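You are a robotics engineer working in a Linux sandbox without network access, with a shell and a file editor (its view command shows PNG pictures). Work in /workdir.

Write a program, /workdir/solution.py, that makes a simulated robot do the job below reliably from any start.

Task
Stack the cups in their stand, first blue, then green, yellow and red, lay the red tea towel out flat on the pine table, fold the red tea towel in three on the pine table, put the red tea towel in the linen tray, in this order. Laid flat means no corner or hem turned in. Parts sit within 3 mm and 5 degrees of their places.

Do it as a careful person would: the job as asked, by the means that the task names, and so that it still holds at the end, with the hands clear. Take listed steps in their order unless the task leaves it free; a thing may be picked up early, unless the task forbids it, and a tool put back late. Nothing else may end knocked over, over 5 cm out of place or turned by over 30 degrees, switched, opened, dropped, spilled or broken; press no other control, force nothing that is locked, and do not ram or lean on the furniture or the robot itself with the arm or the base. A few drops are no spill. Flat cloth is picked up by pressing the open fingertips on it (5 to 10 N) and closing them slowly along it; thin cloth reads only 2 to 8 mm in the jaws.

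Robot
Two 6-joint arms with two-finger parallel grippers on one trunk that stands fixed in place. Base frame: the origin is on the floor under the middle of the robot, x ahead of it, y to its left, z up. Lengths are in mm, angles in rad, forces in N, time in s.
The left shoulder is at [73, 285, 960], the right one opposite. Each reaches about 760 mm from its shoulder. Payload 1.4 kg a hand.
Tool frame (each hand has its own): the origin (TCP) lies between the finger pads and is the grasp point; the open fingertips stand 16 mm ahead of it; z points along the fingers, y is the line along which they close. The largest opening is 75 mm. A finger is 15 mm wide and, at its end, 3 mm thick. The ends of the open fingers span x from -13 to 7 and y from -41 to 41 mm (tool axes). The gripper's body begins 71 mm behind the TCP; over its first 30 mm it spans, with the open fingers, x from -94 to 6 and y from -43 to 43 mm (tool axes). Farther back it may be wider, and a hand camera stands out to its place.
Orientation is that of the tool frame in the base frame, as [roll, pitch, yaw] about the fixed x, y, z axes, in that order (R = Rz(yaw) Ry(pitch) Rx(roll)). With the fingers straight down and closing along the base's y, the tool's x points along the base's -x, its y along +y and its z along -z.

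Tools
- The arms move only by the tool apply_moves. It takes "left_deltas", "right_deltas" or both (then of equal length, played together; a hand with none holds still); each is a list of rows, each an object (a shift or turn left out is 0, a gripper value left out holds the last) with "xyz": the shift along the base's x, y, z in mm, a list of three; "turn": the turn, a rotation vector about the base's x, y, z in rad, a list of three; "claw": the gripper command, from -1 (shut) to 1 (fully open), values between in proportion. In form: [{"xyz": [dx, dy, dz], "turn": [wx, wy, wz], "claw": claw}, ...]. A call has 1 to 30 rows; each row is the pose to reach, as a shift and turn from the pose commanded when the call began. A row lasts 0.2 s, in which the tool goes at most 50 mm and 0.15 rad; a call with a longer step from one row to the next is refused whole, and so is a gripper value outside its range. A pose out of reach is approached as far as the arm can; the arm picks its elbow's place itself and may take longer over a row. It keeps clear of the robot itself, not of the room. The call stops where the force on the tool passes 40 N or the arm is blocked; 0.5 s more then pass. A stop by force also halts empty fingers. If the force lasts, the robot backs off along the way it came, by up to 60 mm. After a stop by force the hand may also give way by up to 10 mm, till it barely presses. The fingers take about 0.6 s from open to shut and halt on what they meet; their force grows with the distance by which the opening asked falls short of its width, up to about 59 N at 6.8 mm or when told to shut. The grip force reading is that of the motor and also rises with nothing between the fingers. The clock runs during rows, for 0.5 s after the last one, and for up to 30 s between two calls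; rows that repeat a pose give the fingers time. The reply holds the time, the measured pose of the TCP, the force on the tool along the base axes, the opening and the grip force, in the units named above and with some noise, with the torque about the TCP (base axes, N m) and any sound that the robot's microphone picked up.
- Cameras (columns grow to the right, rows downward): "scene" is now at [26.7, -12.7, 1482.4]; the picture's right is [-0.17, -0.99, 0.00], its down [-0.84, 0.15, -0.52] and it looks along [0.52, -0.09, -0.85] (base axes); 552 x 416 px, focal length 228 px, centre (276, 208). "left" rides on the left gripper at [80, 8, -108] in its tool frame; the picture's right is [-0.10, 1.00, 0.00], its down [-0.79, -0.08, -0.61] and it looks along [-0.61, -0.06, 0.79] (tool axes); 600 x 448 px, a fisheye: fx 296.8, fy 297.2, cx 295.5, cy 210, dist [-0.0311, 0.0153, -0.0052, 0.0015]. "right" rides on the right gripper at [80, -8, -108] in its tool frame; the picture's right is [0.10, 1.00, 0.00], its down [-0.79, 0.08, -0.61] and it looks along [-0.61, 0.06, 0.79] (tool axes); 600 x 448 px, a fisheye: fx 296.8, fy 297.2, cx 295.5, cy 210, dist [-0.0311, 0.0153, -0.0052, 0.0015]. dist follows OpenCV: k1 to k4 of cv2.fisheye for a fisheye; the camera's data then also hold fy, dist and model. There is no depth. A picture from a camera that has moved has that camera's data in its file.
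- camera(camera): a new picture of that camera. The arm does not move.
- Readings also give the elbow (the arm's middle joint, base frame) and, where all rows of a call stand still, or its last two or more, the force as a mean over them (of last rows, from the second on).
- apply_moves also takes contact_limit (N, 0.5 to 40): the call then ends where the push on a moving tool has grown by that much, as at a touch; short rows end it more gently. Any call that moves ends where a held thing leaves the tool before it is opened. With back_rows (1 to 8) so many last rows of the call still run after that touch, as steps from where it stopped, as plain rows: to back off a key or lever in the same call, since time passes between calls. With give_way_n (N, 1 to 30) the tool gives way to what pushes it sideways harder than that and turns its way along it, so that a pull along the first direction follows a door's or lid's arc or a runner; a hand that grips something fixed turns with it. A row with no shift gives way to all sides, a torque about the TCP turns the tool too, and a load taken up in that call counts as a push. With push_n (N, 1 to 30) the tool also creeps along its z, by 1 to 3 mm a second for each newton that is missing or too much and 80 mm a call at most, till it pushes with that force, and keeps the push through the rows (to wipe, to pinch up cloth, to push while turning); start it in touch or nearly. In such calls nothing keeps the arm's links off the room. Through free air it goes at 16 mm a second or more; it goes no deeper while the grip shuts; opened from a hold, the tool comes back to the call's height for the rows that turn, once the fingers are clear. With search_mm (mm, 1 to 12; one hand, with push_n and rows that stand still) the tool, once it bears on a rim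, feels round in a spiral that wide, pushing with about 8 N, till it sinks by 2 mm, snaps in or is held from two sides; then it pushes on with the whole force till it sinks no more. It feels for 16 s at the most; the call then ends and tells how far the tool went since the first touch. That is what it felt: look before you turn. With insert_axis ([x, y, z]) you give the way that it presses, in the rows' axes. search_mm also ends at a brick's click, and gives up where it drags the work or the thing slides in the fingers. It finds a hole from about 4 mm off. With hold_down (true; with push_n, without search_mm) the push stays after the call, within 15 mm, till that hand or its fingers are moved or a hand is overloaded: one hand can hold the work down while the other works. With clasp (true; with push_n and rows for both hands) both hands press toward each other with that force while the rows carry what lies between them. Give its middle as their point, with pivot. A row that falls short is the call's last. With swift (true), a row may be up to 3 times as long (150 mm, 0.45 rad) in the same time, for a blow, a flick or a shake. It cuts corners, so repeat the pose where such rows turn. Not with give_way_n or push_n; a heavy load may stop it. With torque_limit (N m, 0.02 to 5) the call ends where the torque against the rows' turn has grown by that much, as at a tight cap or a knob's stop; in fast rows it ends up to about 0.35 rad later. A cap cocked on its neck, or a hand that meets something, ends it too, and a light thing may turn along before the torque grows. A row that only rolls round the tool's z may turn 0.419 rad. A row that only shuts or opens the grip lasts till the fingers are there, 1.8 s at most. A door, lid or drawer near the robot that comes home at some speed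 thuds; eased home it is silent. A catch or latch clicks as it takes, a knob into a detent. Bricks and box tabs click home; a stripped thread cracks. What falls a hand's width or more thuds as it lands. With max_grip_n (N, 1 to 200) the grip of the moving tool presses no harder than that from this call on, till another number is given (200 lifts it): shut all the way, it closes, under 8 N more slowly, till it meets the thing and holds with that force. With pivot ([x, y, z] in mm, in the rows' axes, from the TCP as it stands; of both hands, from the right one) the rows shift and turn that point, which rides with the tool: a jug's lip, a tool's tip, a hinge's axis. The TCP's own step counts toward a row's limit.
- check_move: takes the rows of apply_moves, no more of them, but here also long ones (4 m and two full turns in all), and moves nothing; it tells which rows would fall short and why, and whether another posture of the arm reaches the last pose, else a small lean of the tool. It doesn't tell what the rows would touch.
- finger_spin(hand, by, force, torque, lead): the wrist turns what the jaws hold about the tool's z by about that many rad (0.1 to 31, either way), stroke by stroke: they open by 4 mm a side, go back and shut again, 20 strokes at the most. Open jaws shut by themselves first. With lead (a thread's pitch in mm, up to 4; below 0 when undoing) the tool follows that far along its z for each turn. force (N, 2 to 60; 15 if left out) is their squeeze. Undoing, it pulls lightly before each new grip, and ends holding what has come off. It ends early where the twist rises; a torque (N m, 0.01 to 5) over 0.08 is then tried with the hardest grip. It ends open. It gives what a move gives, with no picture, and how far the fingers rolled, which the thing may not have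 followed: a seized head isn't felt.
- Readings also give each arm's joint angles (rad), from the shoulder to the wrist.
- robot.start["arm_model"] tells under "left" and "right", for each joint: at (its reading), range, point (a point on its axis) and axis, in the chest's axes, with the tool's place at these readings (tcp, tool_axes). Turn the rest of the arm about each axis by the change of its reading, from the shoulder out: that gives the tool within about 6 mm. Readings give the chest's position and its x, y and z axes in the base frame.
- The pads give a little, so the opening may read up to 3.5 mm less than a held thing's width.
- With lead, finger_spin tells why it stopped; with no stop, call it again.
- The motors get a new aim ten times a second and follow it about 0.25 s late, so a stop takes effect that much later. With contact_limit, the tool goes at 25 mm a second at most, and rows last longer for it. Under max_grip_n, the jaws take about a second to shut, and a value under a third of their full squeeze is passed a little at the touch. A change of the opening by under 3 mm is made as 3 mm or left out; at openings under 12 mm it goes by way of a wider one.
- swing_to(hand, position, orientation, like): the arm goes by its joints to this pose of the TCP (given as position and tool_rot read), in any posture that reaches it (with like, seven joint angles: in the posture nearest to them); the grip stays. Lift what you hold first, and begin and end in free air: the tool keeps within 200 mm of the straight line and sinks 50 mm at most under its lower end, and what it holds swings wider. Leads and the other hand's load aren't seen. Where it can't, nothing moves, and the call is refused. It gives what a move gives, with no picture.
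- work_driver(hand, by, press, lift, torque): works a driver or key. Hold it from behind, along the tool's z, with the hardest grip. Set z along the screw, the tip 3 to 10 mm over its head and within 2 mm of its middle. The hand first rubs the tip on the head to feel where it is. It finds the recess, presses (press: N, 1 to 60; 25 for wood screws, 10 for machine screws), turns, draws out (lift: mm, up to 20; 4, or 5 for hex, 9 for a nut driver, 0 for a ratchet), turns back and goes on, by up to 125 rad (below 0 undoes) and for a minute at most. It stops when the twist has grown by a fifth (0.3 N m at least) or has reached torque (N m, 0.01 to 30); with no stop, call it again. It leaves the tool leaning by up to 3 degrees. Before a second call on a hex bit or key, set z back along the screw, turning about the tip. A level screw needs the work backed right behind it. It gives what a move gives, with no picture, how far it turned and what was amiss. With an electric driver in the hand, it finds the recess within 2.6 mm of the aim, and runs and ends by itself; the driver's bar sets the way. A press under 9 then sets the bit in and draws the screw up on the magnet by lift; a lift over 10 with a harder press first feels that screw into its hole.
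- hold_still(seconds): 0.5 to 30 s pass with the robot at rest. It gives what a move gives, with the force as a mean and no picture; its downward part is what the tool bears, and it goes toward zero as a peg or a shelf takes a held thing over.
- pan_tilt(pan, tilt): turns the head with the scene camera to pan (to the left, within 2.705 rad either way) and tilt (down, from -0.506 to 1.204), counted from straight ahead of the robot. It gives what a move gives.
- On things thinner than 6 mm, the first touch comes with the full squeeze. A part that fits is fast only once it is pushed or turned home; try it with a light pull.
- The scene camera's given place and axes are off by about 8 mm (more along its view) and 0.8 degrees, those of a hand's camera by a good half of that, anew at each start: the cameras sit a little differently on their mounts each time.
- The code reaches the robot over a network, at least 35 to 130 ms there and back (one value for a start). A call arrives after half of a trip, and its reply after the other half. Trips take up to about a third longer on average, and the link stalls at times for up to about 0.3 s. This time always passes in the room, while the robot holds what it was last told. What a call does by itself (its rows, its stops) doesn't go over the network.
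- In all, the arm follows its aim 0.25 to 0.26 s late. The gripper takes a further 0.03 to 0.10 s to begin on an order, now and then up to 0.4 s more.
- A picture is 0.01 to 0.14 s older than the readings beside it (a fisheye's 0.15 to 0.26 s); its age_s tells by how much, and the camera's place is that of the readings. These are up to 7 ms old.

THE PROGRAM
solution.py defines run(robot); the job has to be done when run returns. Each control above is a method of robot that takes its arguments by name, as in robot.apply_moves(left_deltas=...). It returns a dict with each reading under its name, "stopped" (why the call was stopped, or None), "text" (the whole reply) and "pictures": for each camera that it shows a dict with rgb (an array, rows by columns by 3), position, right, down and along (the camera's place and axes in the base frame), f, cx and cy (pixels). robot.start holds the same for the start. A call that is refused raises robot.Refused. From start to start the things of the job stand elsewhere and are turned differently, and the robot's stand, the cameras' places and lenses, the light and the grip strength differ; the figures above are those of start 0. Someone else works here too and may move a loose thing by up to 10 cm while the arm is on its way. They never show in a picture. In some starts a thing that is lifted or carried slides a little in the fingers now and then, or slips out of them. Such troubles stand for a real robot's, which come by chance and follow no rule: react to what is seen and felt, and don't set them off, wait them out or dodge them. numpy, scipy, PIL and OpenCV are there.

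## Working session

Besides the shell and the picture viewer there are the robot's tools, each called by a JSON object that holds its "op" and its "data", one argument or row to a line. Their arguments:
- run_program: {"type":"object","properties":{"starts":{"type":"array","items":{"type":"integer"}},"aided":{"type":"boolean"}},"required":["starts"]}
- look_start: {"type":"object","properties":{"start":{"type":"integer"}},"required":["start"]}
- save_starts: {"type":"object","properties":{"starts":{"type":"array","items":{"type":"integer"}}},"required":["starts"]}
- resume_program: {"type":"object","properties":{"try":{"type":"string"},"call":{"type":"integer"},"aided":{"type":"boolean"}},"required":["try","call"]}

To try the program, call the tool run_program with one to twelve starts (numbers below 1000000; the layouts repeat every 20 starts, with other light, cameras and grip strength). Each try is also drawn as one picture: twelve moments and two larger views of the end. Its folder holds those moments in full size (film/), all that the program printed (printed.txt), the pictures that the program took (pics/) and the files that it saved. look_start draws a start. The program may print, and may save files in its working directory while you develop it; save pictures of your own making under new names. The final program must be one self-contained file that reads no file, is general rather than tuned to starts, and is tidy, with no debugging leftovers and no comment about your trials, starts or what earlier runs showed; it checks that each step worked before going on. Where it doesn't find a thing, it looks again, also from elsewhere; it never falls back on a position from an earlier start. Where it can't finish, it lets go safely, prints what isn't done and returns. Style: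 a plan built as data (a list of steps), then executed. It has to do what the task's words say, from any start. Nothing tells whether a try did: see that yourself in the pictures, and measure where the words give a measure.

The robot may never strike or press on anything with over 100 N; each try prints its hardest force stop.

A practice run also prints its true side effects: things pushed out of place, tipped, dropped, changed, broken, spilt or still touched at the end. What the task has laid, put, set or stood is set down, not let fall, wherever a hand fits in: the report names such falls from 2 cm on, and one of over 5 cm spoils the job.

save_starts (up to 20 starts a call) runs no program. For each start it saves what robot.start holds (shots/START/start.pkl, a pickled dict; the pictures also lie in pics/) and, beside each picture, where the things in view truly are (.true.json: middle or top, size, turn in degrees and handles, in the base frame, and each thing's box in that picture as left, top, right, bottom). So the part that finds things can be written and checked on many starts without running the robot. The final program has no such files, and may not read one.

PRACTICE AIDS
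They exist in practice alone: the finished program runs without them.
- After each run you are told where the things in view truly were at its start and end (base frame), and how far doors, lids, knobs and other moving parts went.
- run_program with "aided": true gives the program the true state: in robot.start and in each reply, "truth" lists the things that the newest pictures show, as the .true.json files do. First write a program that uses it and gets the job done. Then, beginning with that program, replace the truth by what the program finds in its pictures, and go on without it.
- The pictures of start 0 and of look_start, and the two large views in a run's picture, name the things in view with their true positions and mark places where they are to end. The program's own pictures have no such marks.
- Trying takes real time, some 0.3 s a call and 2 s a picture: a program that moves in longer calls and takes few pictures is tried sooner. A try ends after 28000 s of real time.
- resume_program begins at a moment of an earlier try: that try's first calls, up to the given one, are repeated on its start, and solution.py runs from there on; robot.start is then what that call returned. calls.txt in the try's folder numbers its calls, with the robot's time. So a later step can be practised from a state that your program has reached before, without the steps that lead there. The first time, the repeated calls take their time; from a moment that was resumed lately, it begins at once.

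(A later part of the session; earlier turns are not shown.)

```bash
cd /workdir; cat src/a_geometry.py src/b_view.py src/f_motion.py src/g_worker.py
```

```text
"""Stack four cups in their stand, then spread, fold and put away a tea towel.

Lengths are in mm and angles in rad. "World" poses are the robot's readings corrected by a
calibration that the program makes against the table at the start of the job.
"""
from dataclasses import dataclass, field
from functools import lru_cache
from itertools import combinations, product

import cv2
import numpy as np
from scipy import ndimage
from scipy.optimize import least_squares
from scipy.spatial.distance import cdist
from scipy.spatial.transform import Rotation

HANDS = ("left", "right")
UP = np.array([0.0, 0.0, 1.0])
deg = np.radians


class Failure(Exception):
    """A step could not be done."""


# ---------------------------------------------------------------- geometry

def rot(vector):
    return cv2.Rodrigues(np.asarray(vector, float))[0]


def rot_z(angle):
    return rot([0.0, 0.0, angle])


def turn_of(matrix):
    return Rotation.from_matrix(matrix).as_rotvec()


def wrap(angle):
    return (angle + np.pi) % (2 * np.pi) - np.pi


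def unit(vector):
    vector = np.asarray(vector, float)
    return vector / (np.linalg.norm(vector, axis=-1, keepdims=True) + 1e-12)


def length(vector):
    return np.linalg.norm(vector, axis=-1)


def heading(angle):
    return np.array([np.cos(angle), np.sin(angle), 0.0])


def bearing(vector):
    return float(np.arctan2(vector[1], vector[0]))


def at_height(point, z):
    return np.array([point[0], point[1], z], float)


def tool(yaw, lean=0.0):
    """Tool axes with the fingers down, swung by lean towards the heading yaw (camera behind)."""
    return rot_z(yaw) @ rot([0.0, -lean, 0.0]) @ np.diag([-1.0, 1.0, -1.0])


def between(a, b, share):
    """The pose that lies the given share of the way from pose a to pose b."""
    return a[0] + share * (b[0] - a[0]), rot(share * turn_of(b[1] @ a[1].T)) @ a[1]


# ---------------------------------------------------------------- arm kinematics

SHOULDER = {"left": np.array([60.0, 300.0, 960.0]), "right": np.array([60.0, -300.0, 960.0])}
SHOULDER_OUT, UPPER_ARM, FOREARM, FOREARM_BEND = 20.0, 264.0, 252.2, 0.2402
WRIST, HAND_ALONG, HAND_ACROSS = 73.9, 166.4, 44.0
JOINT_LOW = np.array([-2.58, -1.536, 0.42, -1.536, -1.536, -2.059])
JOINT_HIGH = np.array([2.58, 2.059, 3.054, 1.536, 1.536, 2.059])
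JOINT_FRICTION = np.array([0.0067, 0.012, 0.012, 0.010, 0.007, 0.006])
SHOULDER_PLAY = 0.0027


def chain(hand, q):
    """Points on the six joint axes, those axes, and the tool's position and axes."""
    out, side = heading(q[0]), heading(q[0] + np.pi / 2)

    def link(angle):
        return np.sin(angle) * out + np.cos(angle) * UP

    pitch = q[1] + q[2] + q[3]
    shoulder = SHOULDER[hand] + SHOULDER_OUT * out
    elbow = shoulder + UPPER_ARM * link(q[1])
    wrist = elbow + FOREARM * link(q[1] + q[2] - FOREARM_BEND)
    centre = wrist + WRIST * link(pitch)
    level = link(pitch + np.pi / 2)
    z = np.cos(q[4]) * link(pitch) + np.sin(q[4]) * side
    across = np.cos(q[4]) * side - np.sin(q[4]) * link(pitch)
    x = np.cos(q[5]) * level + np.sin(q[5]) * across
    y = np.cos(q[5]) * across - np.sin(q[5]) * level
    points = np.array([SHOULDER[hand], shoulder, elbow, wrist, centre, centre])
    axes = np.array([UP, side, side, side, -level, z])
    return points, axes, centre + HAND_ALONG * z + HAND_ACROSS * x, np.array([x, y, z]).T


def forward(hand, q):
    return chain(hand, q)[2:]


def jacobian(hand, q):
    points, axes, position, _ = chain(hand, q)
    return np.vstack([np.cross(axes, position - points).T, axes.T])


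def inverse(hand, position, axes):
    """Joint angles for a tool pose; past the arm's reach the elbow angle runs out of range."""
    centre = position - HAND_ALONG * axes[:, 2] - HAND_ACROSS * axes[:, 0] - SHOULDER[hand]
    yaw = bearing(centre)
    x, _, z = (rot_z(-yaw) @ axes).T
    pitch = np.arctan2(z[0], z[2]) % (2 * np.pi)
    out = np.hypot(centre[0], centre[1]) - SHOULDER_OUT - WRIST * np.sin(pitch)
    up = centre[2] - WRIST * np.cos(pitch)
    cosine = (out ** 2 + up ** 2 - UPPER_ARM ** 2 - FOREARM ** 2) / (2 * UPPER_ARM * FOREARM)
    bend = np.arccos(np.clip(cosine, -1, 1))
    lift = np.arctan2(out, up) - np.arctan2(FOREARM * np.sin(bend), UPPER_ARM + FOREARM * np.cos(bend))
    level = np.array([np.cos(pitch), 0.0, -np.sin(pitch)])
    swing = np.arcsin(np.clip(z[1], -1, 1))
    across = np.array([-z[1] * np.sin(pitch), np.cos(swing), -z[1] * np.cos(pitch)])
    elbow = bend + FOREARM_BEND
    return np.array([yaw, lift, elbow - max(cosine - 1, 0), pitch - lift - elbow, swing,
                     np.arctan2(x @ across, x @ level)])


def joint_margin(q):
    return float(min((q - JOINT_LOW).min(), (JOINT_HIGH - q).min()))


# ---------------------------------------------------------------- pictures

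WOOD_CHROMA = np.array([0.215, 0.375])
FINGER_TIP = np.array([5.0, 39.3, 16.0])


def sample(image, pixels, outside=0.0):
    """Bilinear samples of an image at pixel positions of any shape."""
    flat = np.nan_to_num(np.asarray(pixels, np.float32), nan=-9.0).reshape(-1, 2)
    padded = np.resize(flat, (-(-len(flat) // 1024), 1024, 2))
    values = cv2.remap(image, np.clip(padded, -9, 3000), None, cv2.INTER_LINEAR,
                       borderValue=(outside,) * 4)
    return values.reshape(-1, *image.shape[2:])[:len(flat)].reshape(pixels.shape[:-1] + image.shape[2:])


def blur(image, sigma):
    return cv2.GaussianBlur(image, (0, 0), sigma)


def ramp(values, low, high):
    return np.clip((values - low) / (high - low), 0, 1).astype(np.float32)


class View:
    """One picture, with the pose of its camera in the world."""

    def __init__(self, name, picture, arm=None):
        self.name, self.picture = name, picture
        if arm:
            self.q, self.opening, self.tool, self.read_tool = arm.q, arm.opening, arm.pose, arm.reading
        self.fisheye = picture.get("model") == "fisheye"
        self.focal = np.array([picture["f"], picture.get("fy", picture["f"])], float)
        self.centre = np.array([picture["cx"], picture["cy"]], float)
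        u, _, vt = np.linalg.svd(np.array([picture[k] for k in ("right", "down", "along")], float).T)
        self.given = np.array(picture["position"], float), u @ vt
        self.position, self.axes = self.given
        self.rgb = np.asarray(picture["rgb"])
        logs = np.log(blur(self.rgb.astype(np.float32), 0.6) + 8)
        self.light = logs.mean(2)
        self.raw_chroma = np.dstack([logs[..., 0] - logs[..., 1], logs[..., 1] - logs[..., 2]])
        self.chroma, self.scores = self.raw_chroma, {}
        self.clear = self.lens()

    def lens(self):
        """1 where the lens shows anything."""
        rim = 1.045 * self.focal[0] if self.fisheye else np.inf
        return (length(self.pixel_grid() - self.centre) < rim).astype(np.float32)

    def pixel_grid(self):
        return np.dstack(np.meshgrid(*map(np.arange, self.light.shape[::-1]))).astype(np.float32)

    def bent(self, angle):
        square, k = angle * angle, self.picture["dist"]
        return angle * (1 + square * (k[0] + square * (k[1] + square * (k[2] + square * k[3]))))

    def project(self, points):
        local = (np.asarray(points, float) - self.position) @ self.axes
        if not self.fisheye:
            return self.centre + self.focal * local[..., :2] / np.maximum(local[..., 2:], 1.0)
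        radius = length(local[..., :2])[..., None] + 1e-9
        return self.centre + self.focal * self.bent(np.arctan2(radius, local[..., 2:])) * local[..., :2] / radius

    def own_rays(self, pixels):
        """Unit rays through pixels, in the camera's axes."""
        flat = (np.asarray(pixels, float) - self.centre) / self.focal
        depth = np.ones(flat.shape[:-1] + (1,))
        if self.fisheye:
            radius = length(flat)[..., None] + 1e-9
            angle = radius.copy()
            for _ in range(4):
                angle += radius - self.bent(angle)
            flat, depth = flat / radius * np.sin(angle), np.cos(angle)
        return unit(np.concatenate([flat, depth], -1))

    def rays(self, pixels):
        return self.own_rays(pixels) @ self.axes.T

    def on_plane(self, pixels, z):
        rays = self.rays(pixels)
        return self.position + rays * (z - self.position[2]) / np.minimum(rays[..., 2:], -1e-3)

    def look(self, image, points, outside=0.0):
        return sample(image, self.project(points), outside)

    def sees(self, points):
        return self.look(self.clear, points) > 0.99

    def features(self):
        return np.dstack([0.7 * self.light, 1.5 * self.chroma])

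    def normals(self, points, outward):
        """Pixels of outline points and the outline's unit normals there, pointing outward.

        outward holds two world vectors for each point: the tangent, and a way out of the shape."""
        pixels = self.project(points)
        tangent = unit(self.project(points + outward[:, 0]) - pixels)
        normal = np.c_[-tangent[:, 1], tangent[:, 0]]
        away = ((self.project(points + outward[:, 1]) - pixels) * normal).sum(1)
        return pixels, normal * np.where(away < 0, -1, 1)[:, None]

    def cover(self, points, grow=0):
        """Mask of the convex hull of world points."""
        mask = np.zeros(self.light.shape, np.uint8)
        pixels = np.clip(self.project(points.reshape(-1, 3)), -2000, 2000)
        cv2.fillConvexPoly(mask, cv2.convexHull(np.round(pixels * 8).astype(np.int32)), 1, shift=3)
        return cv2.dilate(mask, np.ones((2 * grow + 1,) * 2, np.uint8)) > 0

    def mask_gripper(self, position, axes):
        """Marks the pixels that this camera's own hand covers."""
        self.clear = self.lens()
        for part in gripper_parts(self.opening)[:5]:
            self.clear[self.cover(position + lattice(part, 15.0) @ axes.T, 3)] = 0


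def box(xs, ys, zs):
    return np.array([[x, y, z] for x in xs for y in ys for z in zs], float)


def lattice(corners, step):
    """Points at most a step apart on all lines between the corners of a convex part."""
    lines = [np.linspace(a, b, int(length(a - b) / step) + 2) for a, b in combinations(corners, 2)]
    return np.vstack(lines)


def gripper_parts(opening):
    """Corners of the hand's convex parts in tool axes: fingers, palm, wrist, camera and its stalk."""
    tip = np.array([[7, 0, 16], [7, 3, 16], [-3, 0, 16], [-3, 3, 16], [8, 0, -8], [7, 9, -8], [-26, 0, -8], [-26, 6, -8]])
    root = np.array([[8, 0, -8], [7, 9, -8], [-26, 0, -8], [-26, 6, -8], [9, 0, -66], [9, 27, -58], [8, 20, -36],
                     [-92, 0, -54], [-92, 24, -54]])
    fingers = [(part + [0, opening / 2, 0]) * [1, side, 1] for part in (tip, root) for side in (1, -1)]
    return fingers + [box((6, -94), (-45, 45), (-66, -88)), box((-14, -128), (-45, 45), (-140, -215)),
                      box((-14, -93), (-32, 32), (-85, -140)),
                      np.array([[x, y, z] for x, z in ((91, -107), (102, -123), (84, -140), (68, -119)) for y in (-22, 22)]),
                      box((-14, 75), (-12, 12), (-121, -129))]


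def strongest_step(profiles, offsets, sharpness=0.3):
    """Where each sampled profile of edge strength peaks, and how strongly."""
    index = (profiles * np.exp(-sharpness * (offsets / offsets[-1]) ** 2)).argmax(1)
    inside = (index > 0) & (index < len(offsets) - 1)
    return offsets[index], profiles[np.arange(len(index)), index] * inside


def finger_tip_pixels(views):
    """Pixels of the open fingertips, from pictures with differing backgrounds; None if unclear."""
    view = views[0]
    light = np.max([np.log(blur(v.rgb.astype(np.float32), 0.7).max(2) + 8) for v in views], 0)
    position, axes = view.tool
    shifts = np.dstack(np.meshgrid(*[np.arange(-14, 14.1, 0.5)] * 2)).reshape(-1, 1, 2)
    found = []
    for side in (1, -1):
        outline = np.array([[-9, -1.2, 0], [0, -1.2, 0], [0, 1.2, 0], [-2, 7.5, -17]]) * [1, side, 1]
        tip = FINGER_TIP * [1, side, 1]
        corners = view.project(position + (tip + outline) @ axes.T)
        points, normals = [], []
        for a, b, count in zip(corners, corners[1:], (10, 8, 10)):
            points += [a + (b - a) * t for t in np.linspace(0.15, 0.85, count)]
            normals += [unit([b[1] - a[1], a[0] - b[0]]) * side] * count
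        points, normals = np.array(points) + shifts, 1.5 * np.array(normals)
        score = np.clip(sample(light, points + normals) - sample(light, points - normals), -0.2, 1.5).mean(1)
        if score.max() < 0.15:
            return None
        found.append(view.project(position + axes @ tip) + shifts[score.argmax(), 0])
    return np.array(found)


# ---------------------------------------------------------------- motion

ROW_SHIFT, ROW_TURN, CALL_ROWS = 48.0, 0.145, 30


def reading(reply, hand):
    return (np.array(reply[hand + "_position"], float),
            Rotation.from_euler("xyz", reply[hand + "_tool_rot"]).as_matrix())


class Arm:
    """One arm's state. Joint angles are as read; poses are in the world."""

    def __init__(self, hand, reply, calibration):
        self.hand, self.calibration = hand, calibration
        self.aim = reading(reply, hand)
        self.lag = {1: JOINT_FRICTION.copy(), -1: -JOINT_FRICTION}
        self.claw = 1.0
        self.yaw = inverse(hand, *self.aim)[0]
        self.read(reply)
        self.goal = self.q

    def drag(self, motor, play):
        """The arm follows the shoulder's upright joint only once the play in it is used up."""
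        self.yaw = np.clip(self.yaw, motor - play, motor + play)

    def read(self, reply):
        self.reading = reading(reply, self.hand)
        self.q = inverse(self.hand, *self.reading)
        self.drag(self.q[0], SHOULDER_PLAY)
        self.q[0] = self.yaw
        self.opening = float(reply[self.hand + "_opening"])
        self.force = np.array(reply[self.hand + "_contact_force"], float)

    def pose_at(self, q):
        return self.calibration.pose(self.hand, q)

    @property
    def pose(self):
        return self.pose_at(self.q)

    def solve(self, pose):
        return self.calibration.readings(self.hand, pose)

    def reaches(self, pose, margin=0.03):
        return joint_margin(self.solve(pose)) > margin

    def line(self, poses, step):
        """Joint angles along straight lines through the poses, from where the arm was last sent."""
        track, last = [], self.pose_at(self.goal)
        for pose in poses:
            count = max(length(pose[0] - last[0]) / step, length(turn_of(pose[1] @ last[1].T)) * 250 / step)
            track += [self.solve(between(last, pose, t)) for t in np.linspace(0, 1, int(count) + 2)[1:]]
            last = pose
        return track

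    def aims(self, track):
        """Joint aims that make the joints follow the track in spite of their friction."""
        aims, at, way = [], self.q.copy(), np.zeros(6)
        lead = inverse(self.hand, *self.aim) - self.q
        for q in track:
            moves = np.abs(q - at) > 0.0006
            way = np.where(moves, np.sign(q - at), way)
            at = np.where(moves, q, at)
            lead = np.where(way > 0, self.lag[1], np.where(way < 0, self.lag[-1], lead))
            aims.append(np.clip(at + lead, JOINT_LOW - [0, 0, 0.1, 0, 0, 0] + 0.004, JOINT_HIGH - 0.004))
        return aims, way

    def learn(self, way):
        """Updates each joint's lag from where it came to rest."""
        lag = inverse(self.hand, *self.aim) - self.q
        for sign in (1, -1):
            change = np.where(way == sign, np.clip(lag - self.lag[sign], -0.015, 0.015), 0)
            self.lag[sign] = np.clip(self.lag[sign] + change, -0.06, 0.06)
            self.lag[-sign] = self.lag[-sign] + 0.5 * change
        middle = (self.lag[1] + self.lag[-1]) / 2
        half = np.clip((self.lag[1] - self.lag[-1]) / 2, 0.4 * JOINT_FRICTION, 2.2 * JOINT_FRICTION)
        self.lag = {1: middle + half, -1: middle - half}


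class Rig:
    """The robot: moves in world poses and takes calibrated pictures."""

    def __init__(self, robot):
        self.robot = robot
        self.calibration = Calibration()
        self.arms = {hand: Arm(hand, robot.start, self.calibration) for hand in HANDS}
        self.stopped = None

    def read(self, reply):
        for arm in self.arms.values():
            arm.read(reply)
        self.stopped = reply["stopped"]

    def look(self, name):
        picture = self.robot.camera(camera=name)["pictures"][name]
        return self.calibration.finish(View(name, picture, self.arms.get(name)))

    def send(self, aims, claws=None, **options):
        """Plays lists of joint aims, one list for each hand that moves. False if it was cut short."""
        count = max(map(len, aims.values()))
        poses = {h: [self.arms[h].aim] + [forward(h, a[min(i, len(a) - 1)]) for i in range(count)]
                 for h, a in aims.items()}
        rows = []
        for i in range(count):
            parts = max(max(length(p[i + 1][0] - p[i][0]) / ROW_SHIFT,
                            length(turn_of(p[i + 1][1] @ p[i][1].T)) / ROW_TURN) for p in poses.values())
            for share in np.linspace(0, 1, int(parts) + 2)[1:]:
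                rows.append({h: (between(p[i], p[i + 1], share),
                                 claws[h][min(i, len(claws[h]) - 1)] if claws and h in claws else None)
                             for h, p in poses.items()})
        for first in range(0, len(rows), CALL_ROWS):
            if not self.call(rows[first:first + CALL_ROWS], options):
                return False
        return True

    def call(self, rows, options):
        deltas = {}
        for hand in rows[0]:
            for row in rows:
                self.arms[hand].drag(inverse(hand, *row[hand][0])[0], JOINT_FRICTION[0])
            position, axes = self.arms[hand].aim
            deltas[hand + "_deltas"] = [
                {"xyz": (pose[0] - position).tolist(), "turn": turn_of(pose[1] @ axes.T).tolist(),
                 **({} if claw is None else {"claw": float(claw)})} for pose, claw in (row[hand] for row in rows)]
        self.read(self.robot.apply_moves(**deltas, **options))
        short = False
        for hand, (pose, claw) in rows[-1].items():
            arm = self.arms[hand]
            arm.aim, arm.claw = pose, arm.claw if claw is None else claw
            short = short or np.abs(inverse(hand, *pose) - arm.q).max() > 0.2
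        if self.stopped or short:
            for hand in rows[0]:
                self.resume(self.arms[hand])
        return not (self.stopped or short)

    def resume(self, arm):
        """After a stop the robot's own aim is unknown: a swing to where the arm is sets it anew."""
        position, axes = arm.reading
        arm.aim, arm.goal = (position, axes), arm.q
        stopped = self.stopped
        try:
            self.read(self.robot.swing_to(hand=arm.hand, position=position.tolist(),
                                          orientation=Rotation.from_matrix(axes).as_euler("xyz").tolist()))
        except self.robot.Refused:
            pass
        self.stopped = stopped

    def follow(self, tracks, claws=None, free=True):
        """Moves along joint tracks; free tells that nothing but friction holds the hands back."""
        planned = {hand: self.arms[hand].aims(track + track[-1:]) for hand, track in tracks.items()}
        for hand, track in tracks.items():
            self.arms[hand].goal = track[-1]
        done = self.send({hand: aims for hand, (aims, _) in planned.items()}, claws)
        if done and free:
            for hand, (_, way) in planned.items():
                self.arms[hand].learn(way)
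        return done

    def move(self, hand, *poses, step=28.0, claw=None, free=True):
        """Straight lines through the poses, step mm a row."""
        return self.follow({hand: self.arms[hand].line(poses, step)}, None if claw is None else {hand: [claw]}, free)

    def settle(self, hand, tolerance=1.2, tries=3):
        """Corrects what friction left between the arm and its goal."""
        arm = self.arms[hand]
        for _ in range(tries):
            (position, axes), (goal, goal_axes) = arm.pose, arm.pose_at(arm.goal)
            if length(position - goal) < tolerance and length(turn_of(axes @ goal_axes.T)) < 0.008 * tolerance:
                return
            self.follow({hand: [arm.goal]})


# ---------------------------------------------------------------- looking round and getting about

SURVEY = (((300, -330, 1000), 0, 15), ((340, -290, 875), 0, 25), ((330, -300, 1120), 0, 40), ((470, -300, 990), 0, 48),
          ((390, -260, 975), 55, 20), ((370, -380, 975), -50, 15), ((300, -170, 975), 20, 0))
PARK = ((250, -450, 980), -35, 12)
LIMB = 42.0 * np.array([[0, 0, -1], [0.8, 0, -0.6], [-0.8, 0, -0.6], [0, 0.8, -0.6], [0, -0.8, -0.6]])


def sided(hand, position, yaw, lean):
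    """A pose given for the right hand, in degrees, or its mirror image for the left."""
    side = 1 if hand == "right" else -1
    return np.array(position, float) * [1, side, 1], tool(side * deg(yaw), deg(lean))


def shifted(pose, shift):
    return pose[0] + shift, pose[1]


def within_limits(q):
    return np.clip(q, JOINT_LOW + 0.04, JOINT_HIGH - 0.04)


def joint_line(hand, start, end):
    way = length(forward(hand, end)[0] - forward(hand, start)[0])
    return list(np.linspace(start, end, int(max(np.abs(end - start).max() / 0.11, way / 36)) + 2)[1:])


class Worker:
    """Keeps track of the room and takes the hands through it."""

    def __init__(self, robot):
        self.rig = Rig(robot)
        self.arms = self.rig.arms
        self.room = None

    def tour(self, hands, poses):
        """Pictures of the hands' cameras from poses that lie above everything on the table."""
        views = []
        for pose in poses:
            goals = {hand: self.arms[hand].solve(sided(hand, *pose)) for hand in hands}
            self.rig.follow({hand: joint_line(hand, self.arms[hand].goal, within_limits(q)) for hand, q in goals.items()})
            views += [self.rig.look(hand) for hand in hands]
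        return views

    def calibrate(self):
        views = self.tour(HANDS, SURVEY + (PARK,))
        self.rig.read(self.rig.robot.pan_tilt(pan=0.0, tilt=1.02))
        scene = self.rig.look("scene")
        table = best_rectangle(scene, scene.features(), np.array([510.0, 0.0]), (420, 720), TABLE_HALF, TABLE_Z,
                               deg(np.arange(-8, 8.1, 1)))
        self.rig.calibration.solve(views + [scene], table)
        self.room = Room(table)
        self.take_stock(views + [scene])

    def take_stock(self, views):
        """Finds all things in the views, of which the last is the scene camera's."""
        room, table = self.room, self.room.table
        room.board, room.tray = find_board(views[-1], table), find_tray(views[-1], table)
        for colour in CUP_CHROMA:
            cup = find_cup(colour, views, table)
            if cup:
                room.cups[colour] = cup
        room.find_heap(views)
        room.stand = find_stand(views, table, [cup.world(CUP_BODY) for cup in room.cups.values()])

    def body_points(self, hand, q, points):
        """World points of the hand, of what it holds (points, in tool axes) and of the forearm."""
        elbow, wrist, centre = chain(hand, q)[0][2:5] + self.rig.calibration.shift[hand]
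        arm = np.vstack([np.linspace(centre, wrist, 4), np.linspace(wrist, elbow, 10)])
        return np.vstack([carried(self.arms[hand].pose_at(q), points), (arm[:, None] + LIMB).reshape(-1, 3)])

    def fits(self, hand, pose, heights, points, gap=4.0, margin=0.07):
        """Whether the hand reaches a pose and has room there."""
        q = self.arms[hand].solve(pose)
        return joint_margin(q) > margin and self.room.clearance(heights, self.body_points(hand, q, points)) > gap

    def route(self, hand, pose, without=(), load=None):
        """Joint track that rises, crosses as low as is clear, and comes down on the pose."""
        arm = self.arms[hand]
        heights, points = self.room.heights(without, 16.0), hand_points(75.0)
        points = points if load is None else np.vstack([points, load])
        ends = arm.pose_at(arm.goal), pose
        for level in np.arange(min(end[0][2] for end in ends), 1150, 12.0):
            lifts = [[within_limits(arm.solve((at_height(position, z), axes)))
                      for z in np.linspace(position[2], max(position[2], level), int(max(level - position[2], 0) / 24) + 2)]
                     for position, axes in ends]
            across = [lifts[0][-1]] + joint_line(hand, lifts[0][-1], lifts[1][-1])
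            fine = np.linspace(across[0], across[-1], 3 * len(across))
            if all(self.room.clearance(heights, self.body_points(hand, q, points)) > 12 for q in fine):
                return lifts[0][1:] + across + lifts[1][::-1]
        raise Failure("no free way for the %s hand" % hand)

    def travel(self, hand, pose, without=(), load=None, claw=None):
        return self.rig.follow({hand: self.route(hand, pose, without, load)}, None if claw is None else {hand: [claw]})

    def grip(self, hand, claw):
        """Works the fingers with the arm at rest; returns the opening."""
        self.rig.call([{hand: (self.arms[hand].aim, claw)}] * 3, {})
        return self.arms[hand].opening
```

```bash
cd /workdir; cat dev/tw.py dev/e9.py dev/harness.py dev/build.sh dev/fake.py
```

```text
# ---- towel experiment helpers
STIFF=np.array([80,80,80,10,10,10.])
def towel(w,cam='scene'):
    v=w.rig.look(cam); t=T('towel')
    if not t: trace('towel none'); return None
    t=t[0]; c=np.array(t['own_corners']); trace('towel',cam,t['lies_open'],t['top_z'],c,'sides',length(c-np.roll(c,-1,0)).round())
    return c
def lean_for(w,hand,p,yaw,least=0,margin=0.1):
    for lean in deg(np.arange(least,110,3)):
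        if w.arms[hand].reaches((np.asarray(p,float),tool(yaw,lean)),margin): return lean
    raise Failure('reach %s %s'%(hand,p))
def pose_for(w,hand,p,yaw,least=0): return np.asarray(p,float),tool(yaw,lean_for(w,hand,p,yaw,least))
def radial(hand,p): return bearing(np.asarray(p)-SHOULDER[hand])
def tip_drop(axes): return 5.0-min((axes@np.array([x,0,16.]))[2] for x in (7,-3))
def pinch_pose(w,hand,p,yaw,least=0):
    axes=tool(yaw,lean_for(w,hand,at_height(p,TABLE_Z+16),yaw,least,0.14))
    return at_height(p,TABLE_Z)-axes@np.array([2,0,16.])*[1,1,0]+tip_drop(axes)*UP,axes
def both(w,paths,step=24.0,claws=None,free=True):
    tr={h:w.arms[h].line(p,step) for h,p in paths.items()}; n=max(map(len,tr.values()))
    tr={h:list(np.array([np.interp(np.linspace(0,len(t),n+1)[1:],np.arange(len(t)+1),np.r_[w.arms[h].goal[j],np.array(t)[:,j]]) for j in range(6)]).T) for h,t in tr.items()}
    return w.rig.follow(tr,claws,free)
def pinch(w,poses,opening=36.0,force=8.0,rows=8,approach=True):
    if approach: both(w,{h:[shifted(p,60*UP)] for h,p in poses.items()},28.0,{h:[claw_for(opening)] for h in poses})
    both(w,{h:[shifted(p,10*UP)] for h,p in poses.items()},12.0)
    for _ in range(4):
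        aims={};claws={}
        for h,p in poses.items():
            a=w.arms[h]; q=a.solve(p); a.goal=q
            if _==0: a.base=a.aims([q])[0][0]
            base=a.base; d=jacobian(h,q)[:3].T@(-force*UP)/1000/STIFF; c=claw_for(min(opening,a.opening+1) if _ else opening)
            aims[h]=[base,base+d/3,base+2*d/3]+[base+d]*(rows+5)
            claws[h]=[c]*5+list(np.linspace(c,-1,rows+1)[1:])+[-1]*3
        if w.rig.send(aims,claws): break
    for h in poses: trace('pinch',h,err(w.rig,h))
def release(w,hands,opening=40.0):
    w.rig.call([{h:(w.arms[h].aim,claw_for(opening)) for h in hands}]*3,{})
def park(w,hands=HANDS):
    w.rig.follow({h:joint_line(h,w.arms[h].goal,w.arms[h].solve(sided(h,*PARK))) for h in hands})
OTHER={'left':'right','right':'left'}; SIDE={'left':1,'right':-1}
def wait(w,s): w.rig.read(w.rig.robot.hold_still(seconds=s))
def air(w,hand,p,least=0,yaw=None): return pose_for(w,hand,p,radial(hand,p) if yaw is None else yaw,least)
def catch_tip(w,hand,depth=16.0):
    """the hand takes the lowest corner of the hanging towel"""
    rig=w.rig; wait(w,2); c=towel(w); tip=c[c[:,2].argmin()]; yaw=radial(hand,tip)
    back=-heading(yaw)
    rig.follow({hand:joint_line(hand,w.arms[hand].goal,w.arms[hand].solve((tip+130*back+10*UP,tool(yaw,deg(65)))))},{hand:[1.0]})
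    c=towel(w,hand); tip=c[c[:,2].argmin()]
    pose=(tip+depth*UP,tool(yaw,deg(88)))
    rig.move(hand,shifted(pose,80*back),pose,step=16); towel(w,hand)
    w.grip(hand,-1.0); trace('caught',err(rig,hand)); towel(w,hand)

def pair(w,x,yc,half,z,least=0,yaw=None):
    return {h:air(w,h,(x,yc+SIDE[h]*half,z),least,None if yaw is None else -SIDE[h]*deg(yaw)) for h in HANDS}
def path(*pairs): return {h:[p[h] for p in pairs] for h in HANDS}
def shake(w,offsets,hands=HANDS):
    rows=[{h:(shifted(w.arms[h].aim,np.array(o,float)),None) for h in hands} for o in offsets+[(0,0,0)]*2]
    return w.rig.call(rows,{'swift':True})
L,W=410.,255.
def flat(v): return np.array([v[0],v[1],0.])
def toe(hand,p,phi,most=20): return phi+np.clip(wrap(radial(hand,p)-phi),-deg(most),deg(most))
def pinch_pair(w,pl,pr,opening=30,most=15,least=0,**kw):
    phi=bearing(pl-pr)-np.pi/2
    poses={h:pinch_pose(w,h,p,toe(h,p,phi,most),least) for h,p in (('left',pl),('right',pr))}
    trace('pair',pl,pr,np.degrees(phi))
    tr={}
    for h,p in poses.items():
        a=w.arms[h]; yaw=toe(h,p[0],phi,most); tr[h]=joint_line(h,a.goal,a.solve(pose_for(w,h,p[0]+110*UP,yaw,least)))
    w.rig.follow(tr,{h:[claw_for(opening)] for h in HANDS})
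    pinch(w,poses,opening,**kw); return poses,length(flat(pl-pr))
def clear_off(w,back=0,hands=HANDS,opening=40):
    release(w,hands,opening)
    both(w,{h:[shifted(w.arms[h].pose,[back,0,25]),hang(w,h,w.arms[h].pose[0]+[back,0,110],bearing(w.arms[h].pose[1][:,1])-np.pi/2)] for h in hands},20); park(w,hands)
def bar(w,x,yc,half,z,most=15,least=0):
    out={}
    for h in HANDS:
        p=np.array([x,yc+SIDE[h]*half,z],float); yaw=toe(h,p,0,most)
        for lean in deg(np.arange(least,115,2)):
            axes=tool(yaw,lean); pose=(p-16*axes[:,2],axes)
            if w.arms[h].reaches(pose,0.08): break
        else: raise Failure('bar %s %s'%(h,p))
        out[h]=pose
    return out
def arc(w,yc,half,pts,step=16,**kw):
    fine=np.vstack([np.linspace(a,b,max(2,int(length(np.subtract(a,b))/50)+1))[1:] for a,b in zip(pts,pts[1:])])
    return both(w,path(*[bar(w,x,yc,half,z,**kw) for x,z in np.vstack([pts[0],fine])]),step)
def near_pair(c):
    i=np.argsort(c[:,0])[:2]; i=i[np.argsort(-c[i,1])]; return c[i[0]],c[i[1]]
def inset(a,b,side,along=16,inward=16):
    u=unit(flat(b-a)); n=side*np.cross(u,UP)
    return a+along*u+inward*n,b-along*u+inward*n
def spread(w):
    rig=w.rig; c=towel(w); x0=w.room.table.centre[0]-245
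    p=at_height(c.mean(0),0)+[-20,25,0]; yaw=radial('left',p)
    pose=pinch_pose(w,'left',p,yaw); w.travel('left',shifted(pose,100*UP),claw=0.3); pinch(w,{'left':pose},50,approach=False)
    rig.move('left',shifted(pose,120*UP),air(w,'left',(420,p[1],1100)),air(w,'left',(450,0,1370)))
    catch_tip(w,'right')
    both(w,{'right':[air(w,'right',(430,-80,1100),70),air(w,'right',(400,-100,1230))],'left':[air(w,'left',(400,100,1280)),air(w,'left',(400,100,1230))]})
    release(w,['left'],75); park(w,['left']); rig.move('right',air(w,'right',(450,0,1400)))
    catch_tip(w,'left')
    both(w,{'left':[air(w,'left',(430,130,1020),70),air(w,'left',(540,350,1040))],'right':[air(w,'right',(400,-130,1300)),air(w,'right',(540,-130,1040))]}); c=towel(w)
    if c[:,2].min()<770: raise Failure('lost')
    A=c[:,1].argmin(); xd=x0+70
    both(w,path(*[pair(w,xd+dx,110,242,z) for dx,z in ((200,1000),(140,930),(60,850),(0,805))]),20)
    rig.move('right',shifted(w.arms['right'].pose,-30*UP)); clear_off(w,opening=75); c=towel(w)
    B=min([(A+1)%4,(A+3)%4],key=lambda k:length(c[k]-c[A])); a=c[B]+W*unit(flat(c[A]-c[B]))
    pl,_=inset(c[B],a,1); _,pr=inset(c[B],a,1,70)
    poses,d=pinch_pair(w,pl,pr); half=d/2-8
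    both(w,path({h:shifted(p,80*UP) for h,p in poses.items()},bar(w,440,0,half-10,1000),bar(w,x0+110,0,half,1210))); wait(w,1); c=towel(w)
    arc(w,0,half,[(x0+70,1200),(x0+70,1150),(min(x0+400,640),820),(min(x0+400,640),755)],20); clear_off(w); return towel(w)
def lay(w,c,yc=0):
    x0=w.room.table.centre[0]-245
    poses,d=pinch_pair(w,*inset(*near_pair(c),-1)); half=d/2-10
    xf=x0+440
    both(w,path({h:shifted(p,80*UP) for h,p in poses.items()},bar(w,x0+200,yc,half,1000),bar(w,xf-60,yc,half,1190),bar(w,xf-15,yc,half,1180))); wait(w,2); c=towel(w); trace('F',err(w.rig,'left'),err(w.rig,'right'))
    arc(w,yc,half,[(xf-15,1180),(xf-15,1135),(x0+45,765),(x0+32,752)],18); c=towel(w)
    clear_off(w,-10); return towel(w)
def fold(w,c,variant):
    a,b=near_pair(c); yc=(a[1]+b[1])/2; xn=(a[0]+b[0])/2; t=L/3
    poses,d=pinch_pair(w,*inset(a,b,-1)); half=d/2-10
    arc(w,yc,half,[(xn+18,760),(xn+t,740+t-25),(xn+2*t-22,758)],12); clear_off(w,5); c=towel(w)
    a,b=a+[t,0,0],b+[t,0,0]
    poses,d=pinch_pair(w,*inset(a,b,-1,18,20)); half=d/2-10
    arc(w,yc,half,[(xn+t+20,755),(xn+30,755)],12); xn+=10
    if variant%2==0:
        arc(w,yc,half,[(xn+22,760),(xn+t,740+t-20),(xn+2*t-22,762)],12); clear_off(w,5); xm=xn+1.5*t
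    else:
        clear_off(w,-10); c=towel(w); a,b=near_pair(c*[-1,1,1]); a,b=a*[-1,1,1],b*[-1,1,1]; xf=(a[0]+b[0])/2
        poses,d=pinch_pair(w,*inset(a,b,1)); half=d/2-10
        arc(w,yc,half,[(xf-18,760),(xf-t,740+t-20),(xf-2*t+25,762)],12); clear_off(w,-5); xm=xf-1.5*t
    return towel(w),xm
def carry(w,c,xm,variant):
    rig=w.rig; ye=c[:,1].max(); tray=w.room.tray.centre-[8,8]
    if variant//2%2==0: p=np.array([xm,ye-25,0]); yaw=deg(-90); op=60
    else: p=np.array([xm,ye-18,0]); yaw=deg(0); op=60
    pose=pinch_pose(w,'left',p,yaw)
    rig.follow({'left':joint_line('left',w.arms['left'].goal,w.arms['left'].solve(pose_for(w,'left',pose[0]+110*UP,yaw)))},{'left':[claw_for(op)]}); towel(w,'left')
    pinch(w,{'left':pose},op,10,12)
    H=lambda p,t:hang(w,'left',p,yaw+deg(t))
    rig.move('left',H(p*[1,1,0]+[0,-100,870],0),H(p*[1,1,0]+[0,-200,1000],10),step=14); towel(w)
    rig.move('left',H((tray[0]+60,(tray[1]+p[1]-200)/2,1070),50),H((tray[0]+120,tray[1],1050),90),step=16); wait(w,1.5); towel(w)
    rig.move('left',*[H((tray[0]+dx,tray[1],z),90) for dx,z in ((125,1000),(20,900),(-80,800),(-110,772))],step=14)
    clear_off(w,-5,['left'],60); towel(w)

def hang(w,hand,p,yaw):
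    p=np.array(p,float); axis=heading(radial(hand,p)-np.pi/2)
    for lean in deg(np.arange(0,115,2)):
        axes=rot(lean*axis)@tool(yaw); pose=(p-16*axes[:,2]-16*UP,axes)
        if w.arms[hand].reaches(pose,0.08): return pose
    raise Failure('hang %s %s'%(hand,p))
FAKE=len(_sys.argv)>1 and 'fake' in _sys.argv[0]
def run(robot):
    spy,w=begin(robot,'013_start12',27) if FAKE else begin(robot)
    def f():
        if not FAKE: w.calibrate()
        variant={'12':0,'15':1,'14':2,'3':3,'16':0,'9':1}.get(_os.getcwd().split('start')[-1],int(_os.environ.get('V',0)))
        c=spread(w)
        x0=w.room.table.centre[0]-245
        rect=lambda:np.array([[x0+20,127,741],[x0+20,-127,741],[x0+430,-127,741],[x0+430,127,741.]])
        if FAKE: c=rect()
        a,b=near_pair(c)
        if abs(length(a-b)-W)>35: raise Failure('near edge')
        c=lay(w,c)
        if FAKE: c=rect()
        elif T('towel')[0]['lies_open']<0.85: raise Failure('not flat')
        c,xm=fold(w,c,variant)
        carry(w,rect() if FAKE else c,xm,variant)
    guarded(spy,f)

import pickle as _pk, os as _os, copy as _copy, sys as _sys, traceback as _tb
np.set_printoptions(precision=2,suppress=True,linewidth=200)
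SPY=[None]
def _plain(x):
    if isinstance(x,(Body,Slab)): return (type(x).__name__,{k:_plain(v) for k,v in x.__dict__.items()})
    if isinstance(x,dict): return {k:_plain(v) for k,v in x.items()}
    return _copy.deepcopy(x)
def _unplain(x):
    if isinstance(x,tuple) and len(x)==2 and isinstance(x[0],str) and x[0] in('Body','Slab'): return globals()[x[0]](**x[1])
    if isinstance(x,dict): return {k:_unplain(v) for k,v in x.items()}
    return x
class Spy:
    """dev only: records every call, and the worker's state after it"""
    def __init__(s,robot):
        s._r=robot; s.start=robot.start; s.Refused=robot.Refused; s.log=[('start',{},robot.start)]; s.n=0; s.truth=robot.start.get('truth'); s.w=None; s.states={}; s.extra={}
        SPY[0]=s; s.file=open('trace.txt','w'); s.clock=0
    def snap(s):
        w=s.w
        if w is None or w.room is None: return
        s.states[s.n]=dict(cal=_plain(w.rig.calibration.__dict__),arms={h:_plain({k:v for k,v in a.__dict__.items() if k!='calibration'}) for h,a in w.arms.items()},
            room=_plain({k:v for k,v in w.room.__dict__.items() if k not in('grid','heap')}),heap=np.nonzero(w.room.heap)+(w.room.heap[w.room.heap>0].astype(np.float32),),extra=_plain(s.extra))
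    def __getattr__(s,name):
        f=getattr(s._r,name)
        def call(**kw):
            s.snap(); s.n+=1
            r=f(**kw); s.log.append((name,kw,r)); s.clock=r.get('clock',s.clock)
            if r.get('truth') and r.get('pictures'): s.truth=r['truth']
            if r.get('stopped'): trace('[stopped]',r['stopped'][:150])
            return r
        return call
    def save(s):
        s.snap(); _pk.dump(s.log,open('log.pkl','wb')); _pk.dump(s.states,open('states.pkl','wb')); s.file.close()
        if s.w and s.w.room: _pk.dump((s.w.rig.calibration.__dict__,s.w.room.table.__dict__),open('cal2.pkl','wb'))
def begin(robot,run=None,call=None):
    spy=Spy(robot)
    if run: spy.start=_pk.load(open('/workdir/runs/013_start12/log.pkl','rb'))[0][2] if 'left_position' not in robot.start else robot.start
    w=spy.w=Worker(spy)
    if run:
        st=_pk.load(open('/workdir/runs/%s/states.pkl'%run,'rb'))[call]; spy.n=call; spy.extra=_unplain(st['extra'])
        w.rig.calibration.__dict__.update(st['cal'])
        for h in HANDS: w.arms[h].__dict__.update(st['arms'][h])
        room=_unplain(st['room']); w.room=Room(room['table']); w.room.__dict__.update(room); w.room.heap[st['heap'][:2]]=st['heap'][2]
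        spy.log=[None]*call+spy.log
    return spy,w
def guarded(spy,f):
    try: f()
    except Failure as e: print('FAIL',e); trace('FAIL',e)
    except Exception: print(_tb.format_exc()[-1500:])
    finally: spy.save()
def T(name): return [t for t in SPY[0].truth or [] if name in t['name']]
def err(rig,h):
    a=rig.arms[h]; p,R=a.pose; g,G=a.pose_at(a.goal)
    return 'pos %s err %s rot %s F %s open %.1f'%(p.round(1),(p-g).round(1),np.degrees(turn_of(R@G.T)).round(1),a.force,a.opening)
def _dots(im,px,col,s=1,o=(0,0),r=1):
    for u in (np.asarray(px).reshape(-1,2)-o+.5)*s-.5:
        if np.all(np.abs(u)<5000): cv2.circle(im,tuple(np.round(u*8).astype(int)),int(r*8),col,-1,cv2.LINE_AA,3)
def _b(b): return '%s y%.0f t%.1f m%.2f'%(b.position.round(1),np.degrees(b.yaw),np.degrees(b.tilt),b.match)
def trace(tag,*a):
    n=SPY[0].n if SPY[0] else 0
    views=[x for x in a if isinstance(x,View)]
    print(n,'%.0fs'%SPY[0].clock,tag,*[_b(x) if isinstance(x,Body) else (str(x.round(1)).replace('\n','') if isinstance(x,np.ndarray) else round(x,2) if isinstance(x,float) else x) for x in a if not isinstance(x,View)],file=SPY[0].file,flush=True)
    if views and tag in('see','both'):
        v=views[0]; im=cv2.resize(v.rgb[...,::-1],None,fx=2,fy=2,interpolation=cv2.INTER_CUBIC); B=[x for x in a if isinstance(x,Body)]
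        _dots(im,outline(v,B[1].world(CUP_BODY),40)[1],(255,255,255),2); _dots(im,v.project(B[1].world(HANDLE_LINE)),(255,0,255),2); _dots(im,v.project(B[1].world(CUP_MOUTH[::3])),(255,255,0),2)
        if tag=='both': _dots(im,v.project(B[3].world(wire_points(np.arange(151,0,-10.)))),(255,0,255),2); _dots(im,v.project(B[3].world(STAND_DISC[:48:2])),(255,0,0),2)
        cv2.imwrite('t%03d_%s.jpg'%(n,tag),im[:600,200:1000])
#!/bin/bash
# build.sh experiment.py... : sources + harness + experiment
cd /workdir; cat src/[a-y]*.py dev/harness.py "$@" > solution.py; python3 -m py_compile solution.py && wc -l solution.py
# fake.py : runs solution.py on perfect arms, to catch reach errors and bugs. usage: fake.py run call
import sys,os,pickle,numpy as np
from scipy.spatial.transform import Rotation as Ro
sys.path.insert(0,'/workdir'); os.makedirs('/tmp/fake',exist_ok=True); os.chdir('/tmp/fake')
import solution as S
class Fake:
    class Refused(Exception): pass
    def __init__(s,run,call,corners=None):
        log=pickle.load(open('/workdir/runs/%s/log.pkl'%run,'rb')); s.last=dict([e for e in log[:call+1] if e and 'left_position' in e[2]][-1][2]); s.start=s.last; s.t=0
        s.pics={n:p for e in log if e for n,p in e[2].get('pictures',{}).items()}
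        st=pickle.load(open('/workdir/runs/%s/states.pkl'%run,'rb'))[call]; s.aim={h:st['arms'][h]['aim'] for h in S.HANDS}; s.corners=corners; s.claw={h:1 for h in S.HANDS}
    def reply(s,pics={}):
        r=dict(s.last); r.update(stopped=None,pictures=pics,clock=s.t)
        for h,(p,R) in s.aim.items(): r[h+'_position']=p.tolist(); r[h+'_tool_rot']=Ro.from_matrix(R).as_euler('xyz').tolist(); r[h+'_opening']=max(2,37.5*(1+s.claw[h]))
        r['truth']=[dict(name='towel',lies_open=0,top_z=0,own_corners=s.corners(s))]
        return r
    def apply_moves(s,**kw):
        for h in S.HANDS:
            rows=kw.get(h+'_deltas')
            if not rows: continue
            p,R=s.aim[h]; worst=9
            for row in rows:
                pose=(p+row['xyz'],S.rot(row['turn'])@R); worst=min(worst,S.joint_margin(S.inverse(h,*pose))); s.claw[h]=row.get('claw',s.claw[h])
            if worst<0.02: print('  margin',S.SPY[0].n,h,round(worst,3),pose[0].round(),S.inverse(h,*pose))
            s.aim[h]=pose; n=len(rows)
        s.t+=0.2*n+0.6; return s.reply()
    def camera(s,camera): return s.reply({camera:s.pics[camera]})
    def hold_still(s,seconds): s.t+=seconds; return s.reply()
    def pan_tilt(s,**k): return s.reply()
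    def swing_to(s,**k): return s.reply()
def corners(s):
    h=max(S.HANDS,key=lambda h:s.aim[h][0][2]); p=s.aim[h][0]
    if p[2]>1250: return [list(p+d) for d in ([10,0,-470],[0,30,-400],[0,0,-20],[30,0,-250])]
    return [[290,-130,841],[510,7,841],[290,350,841],[510,240,841]]
if __name__=='__main__':
    S.run(Fake(sys.argv[1],int(sys.argv[2]),corners)); print(open('trace.txt').read()[-int(sys.argv[3]) if len(sys.argv)>3 else -300:])
```

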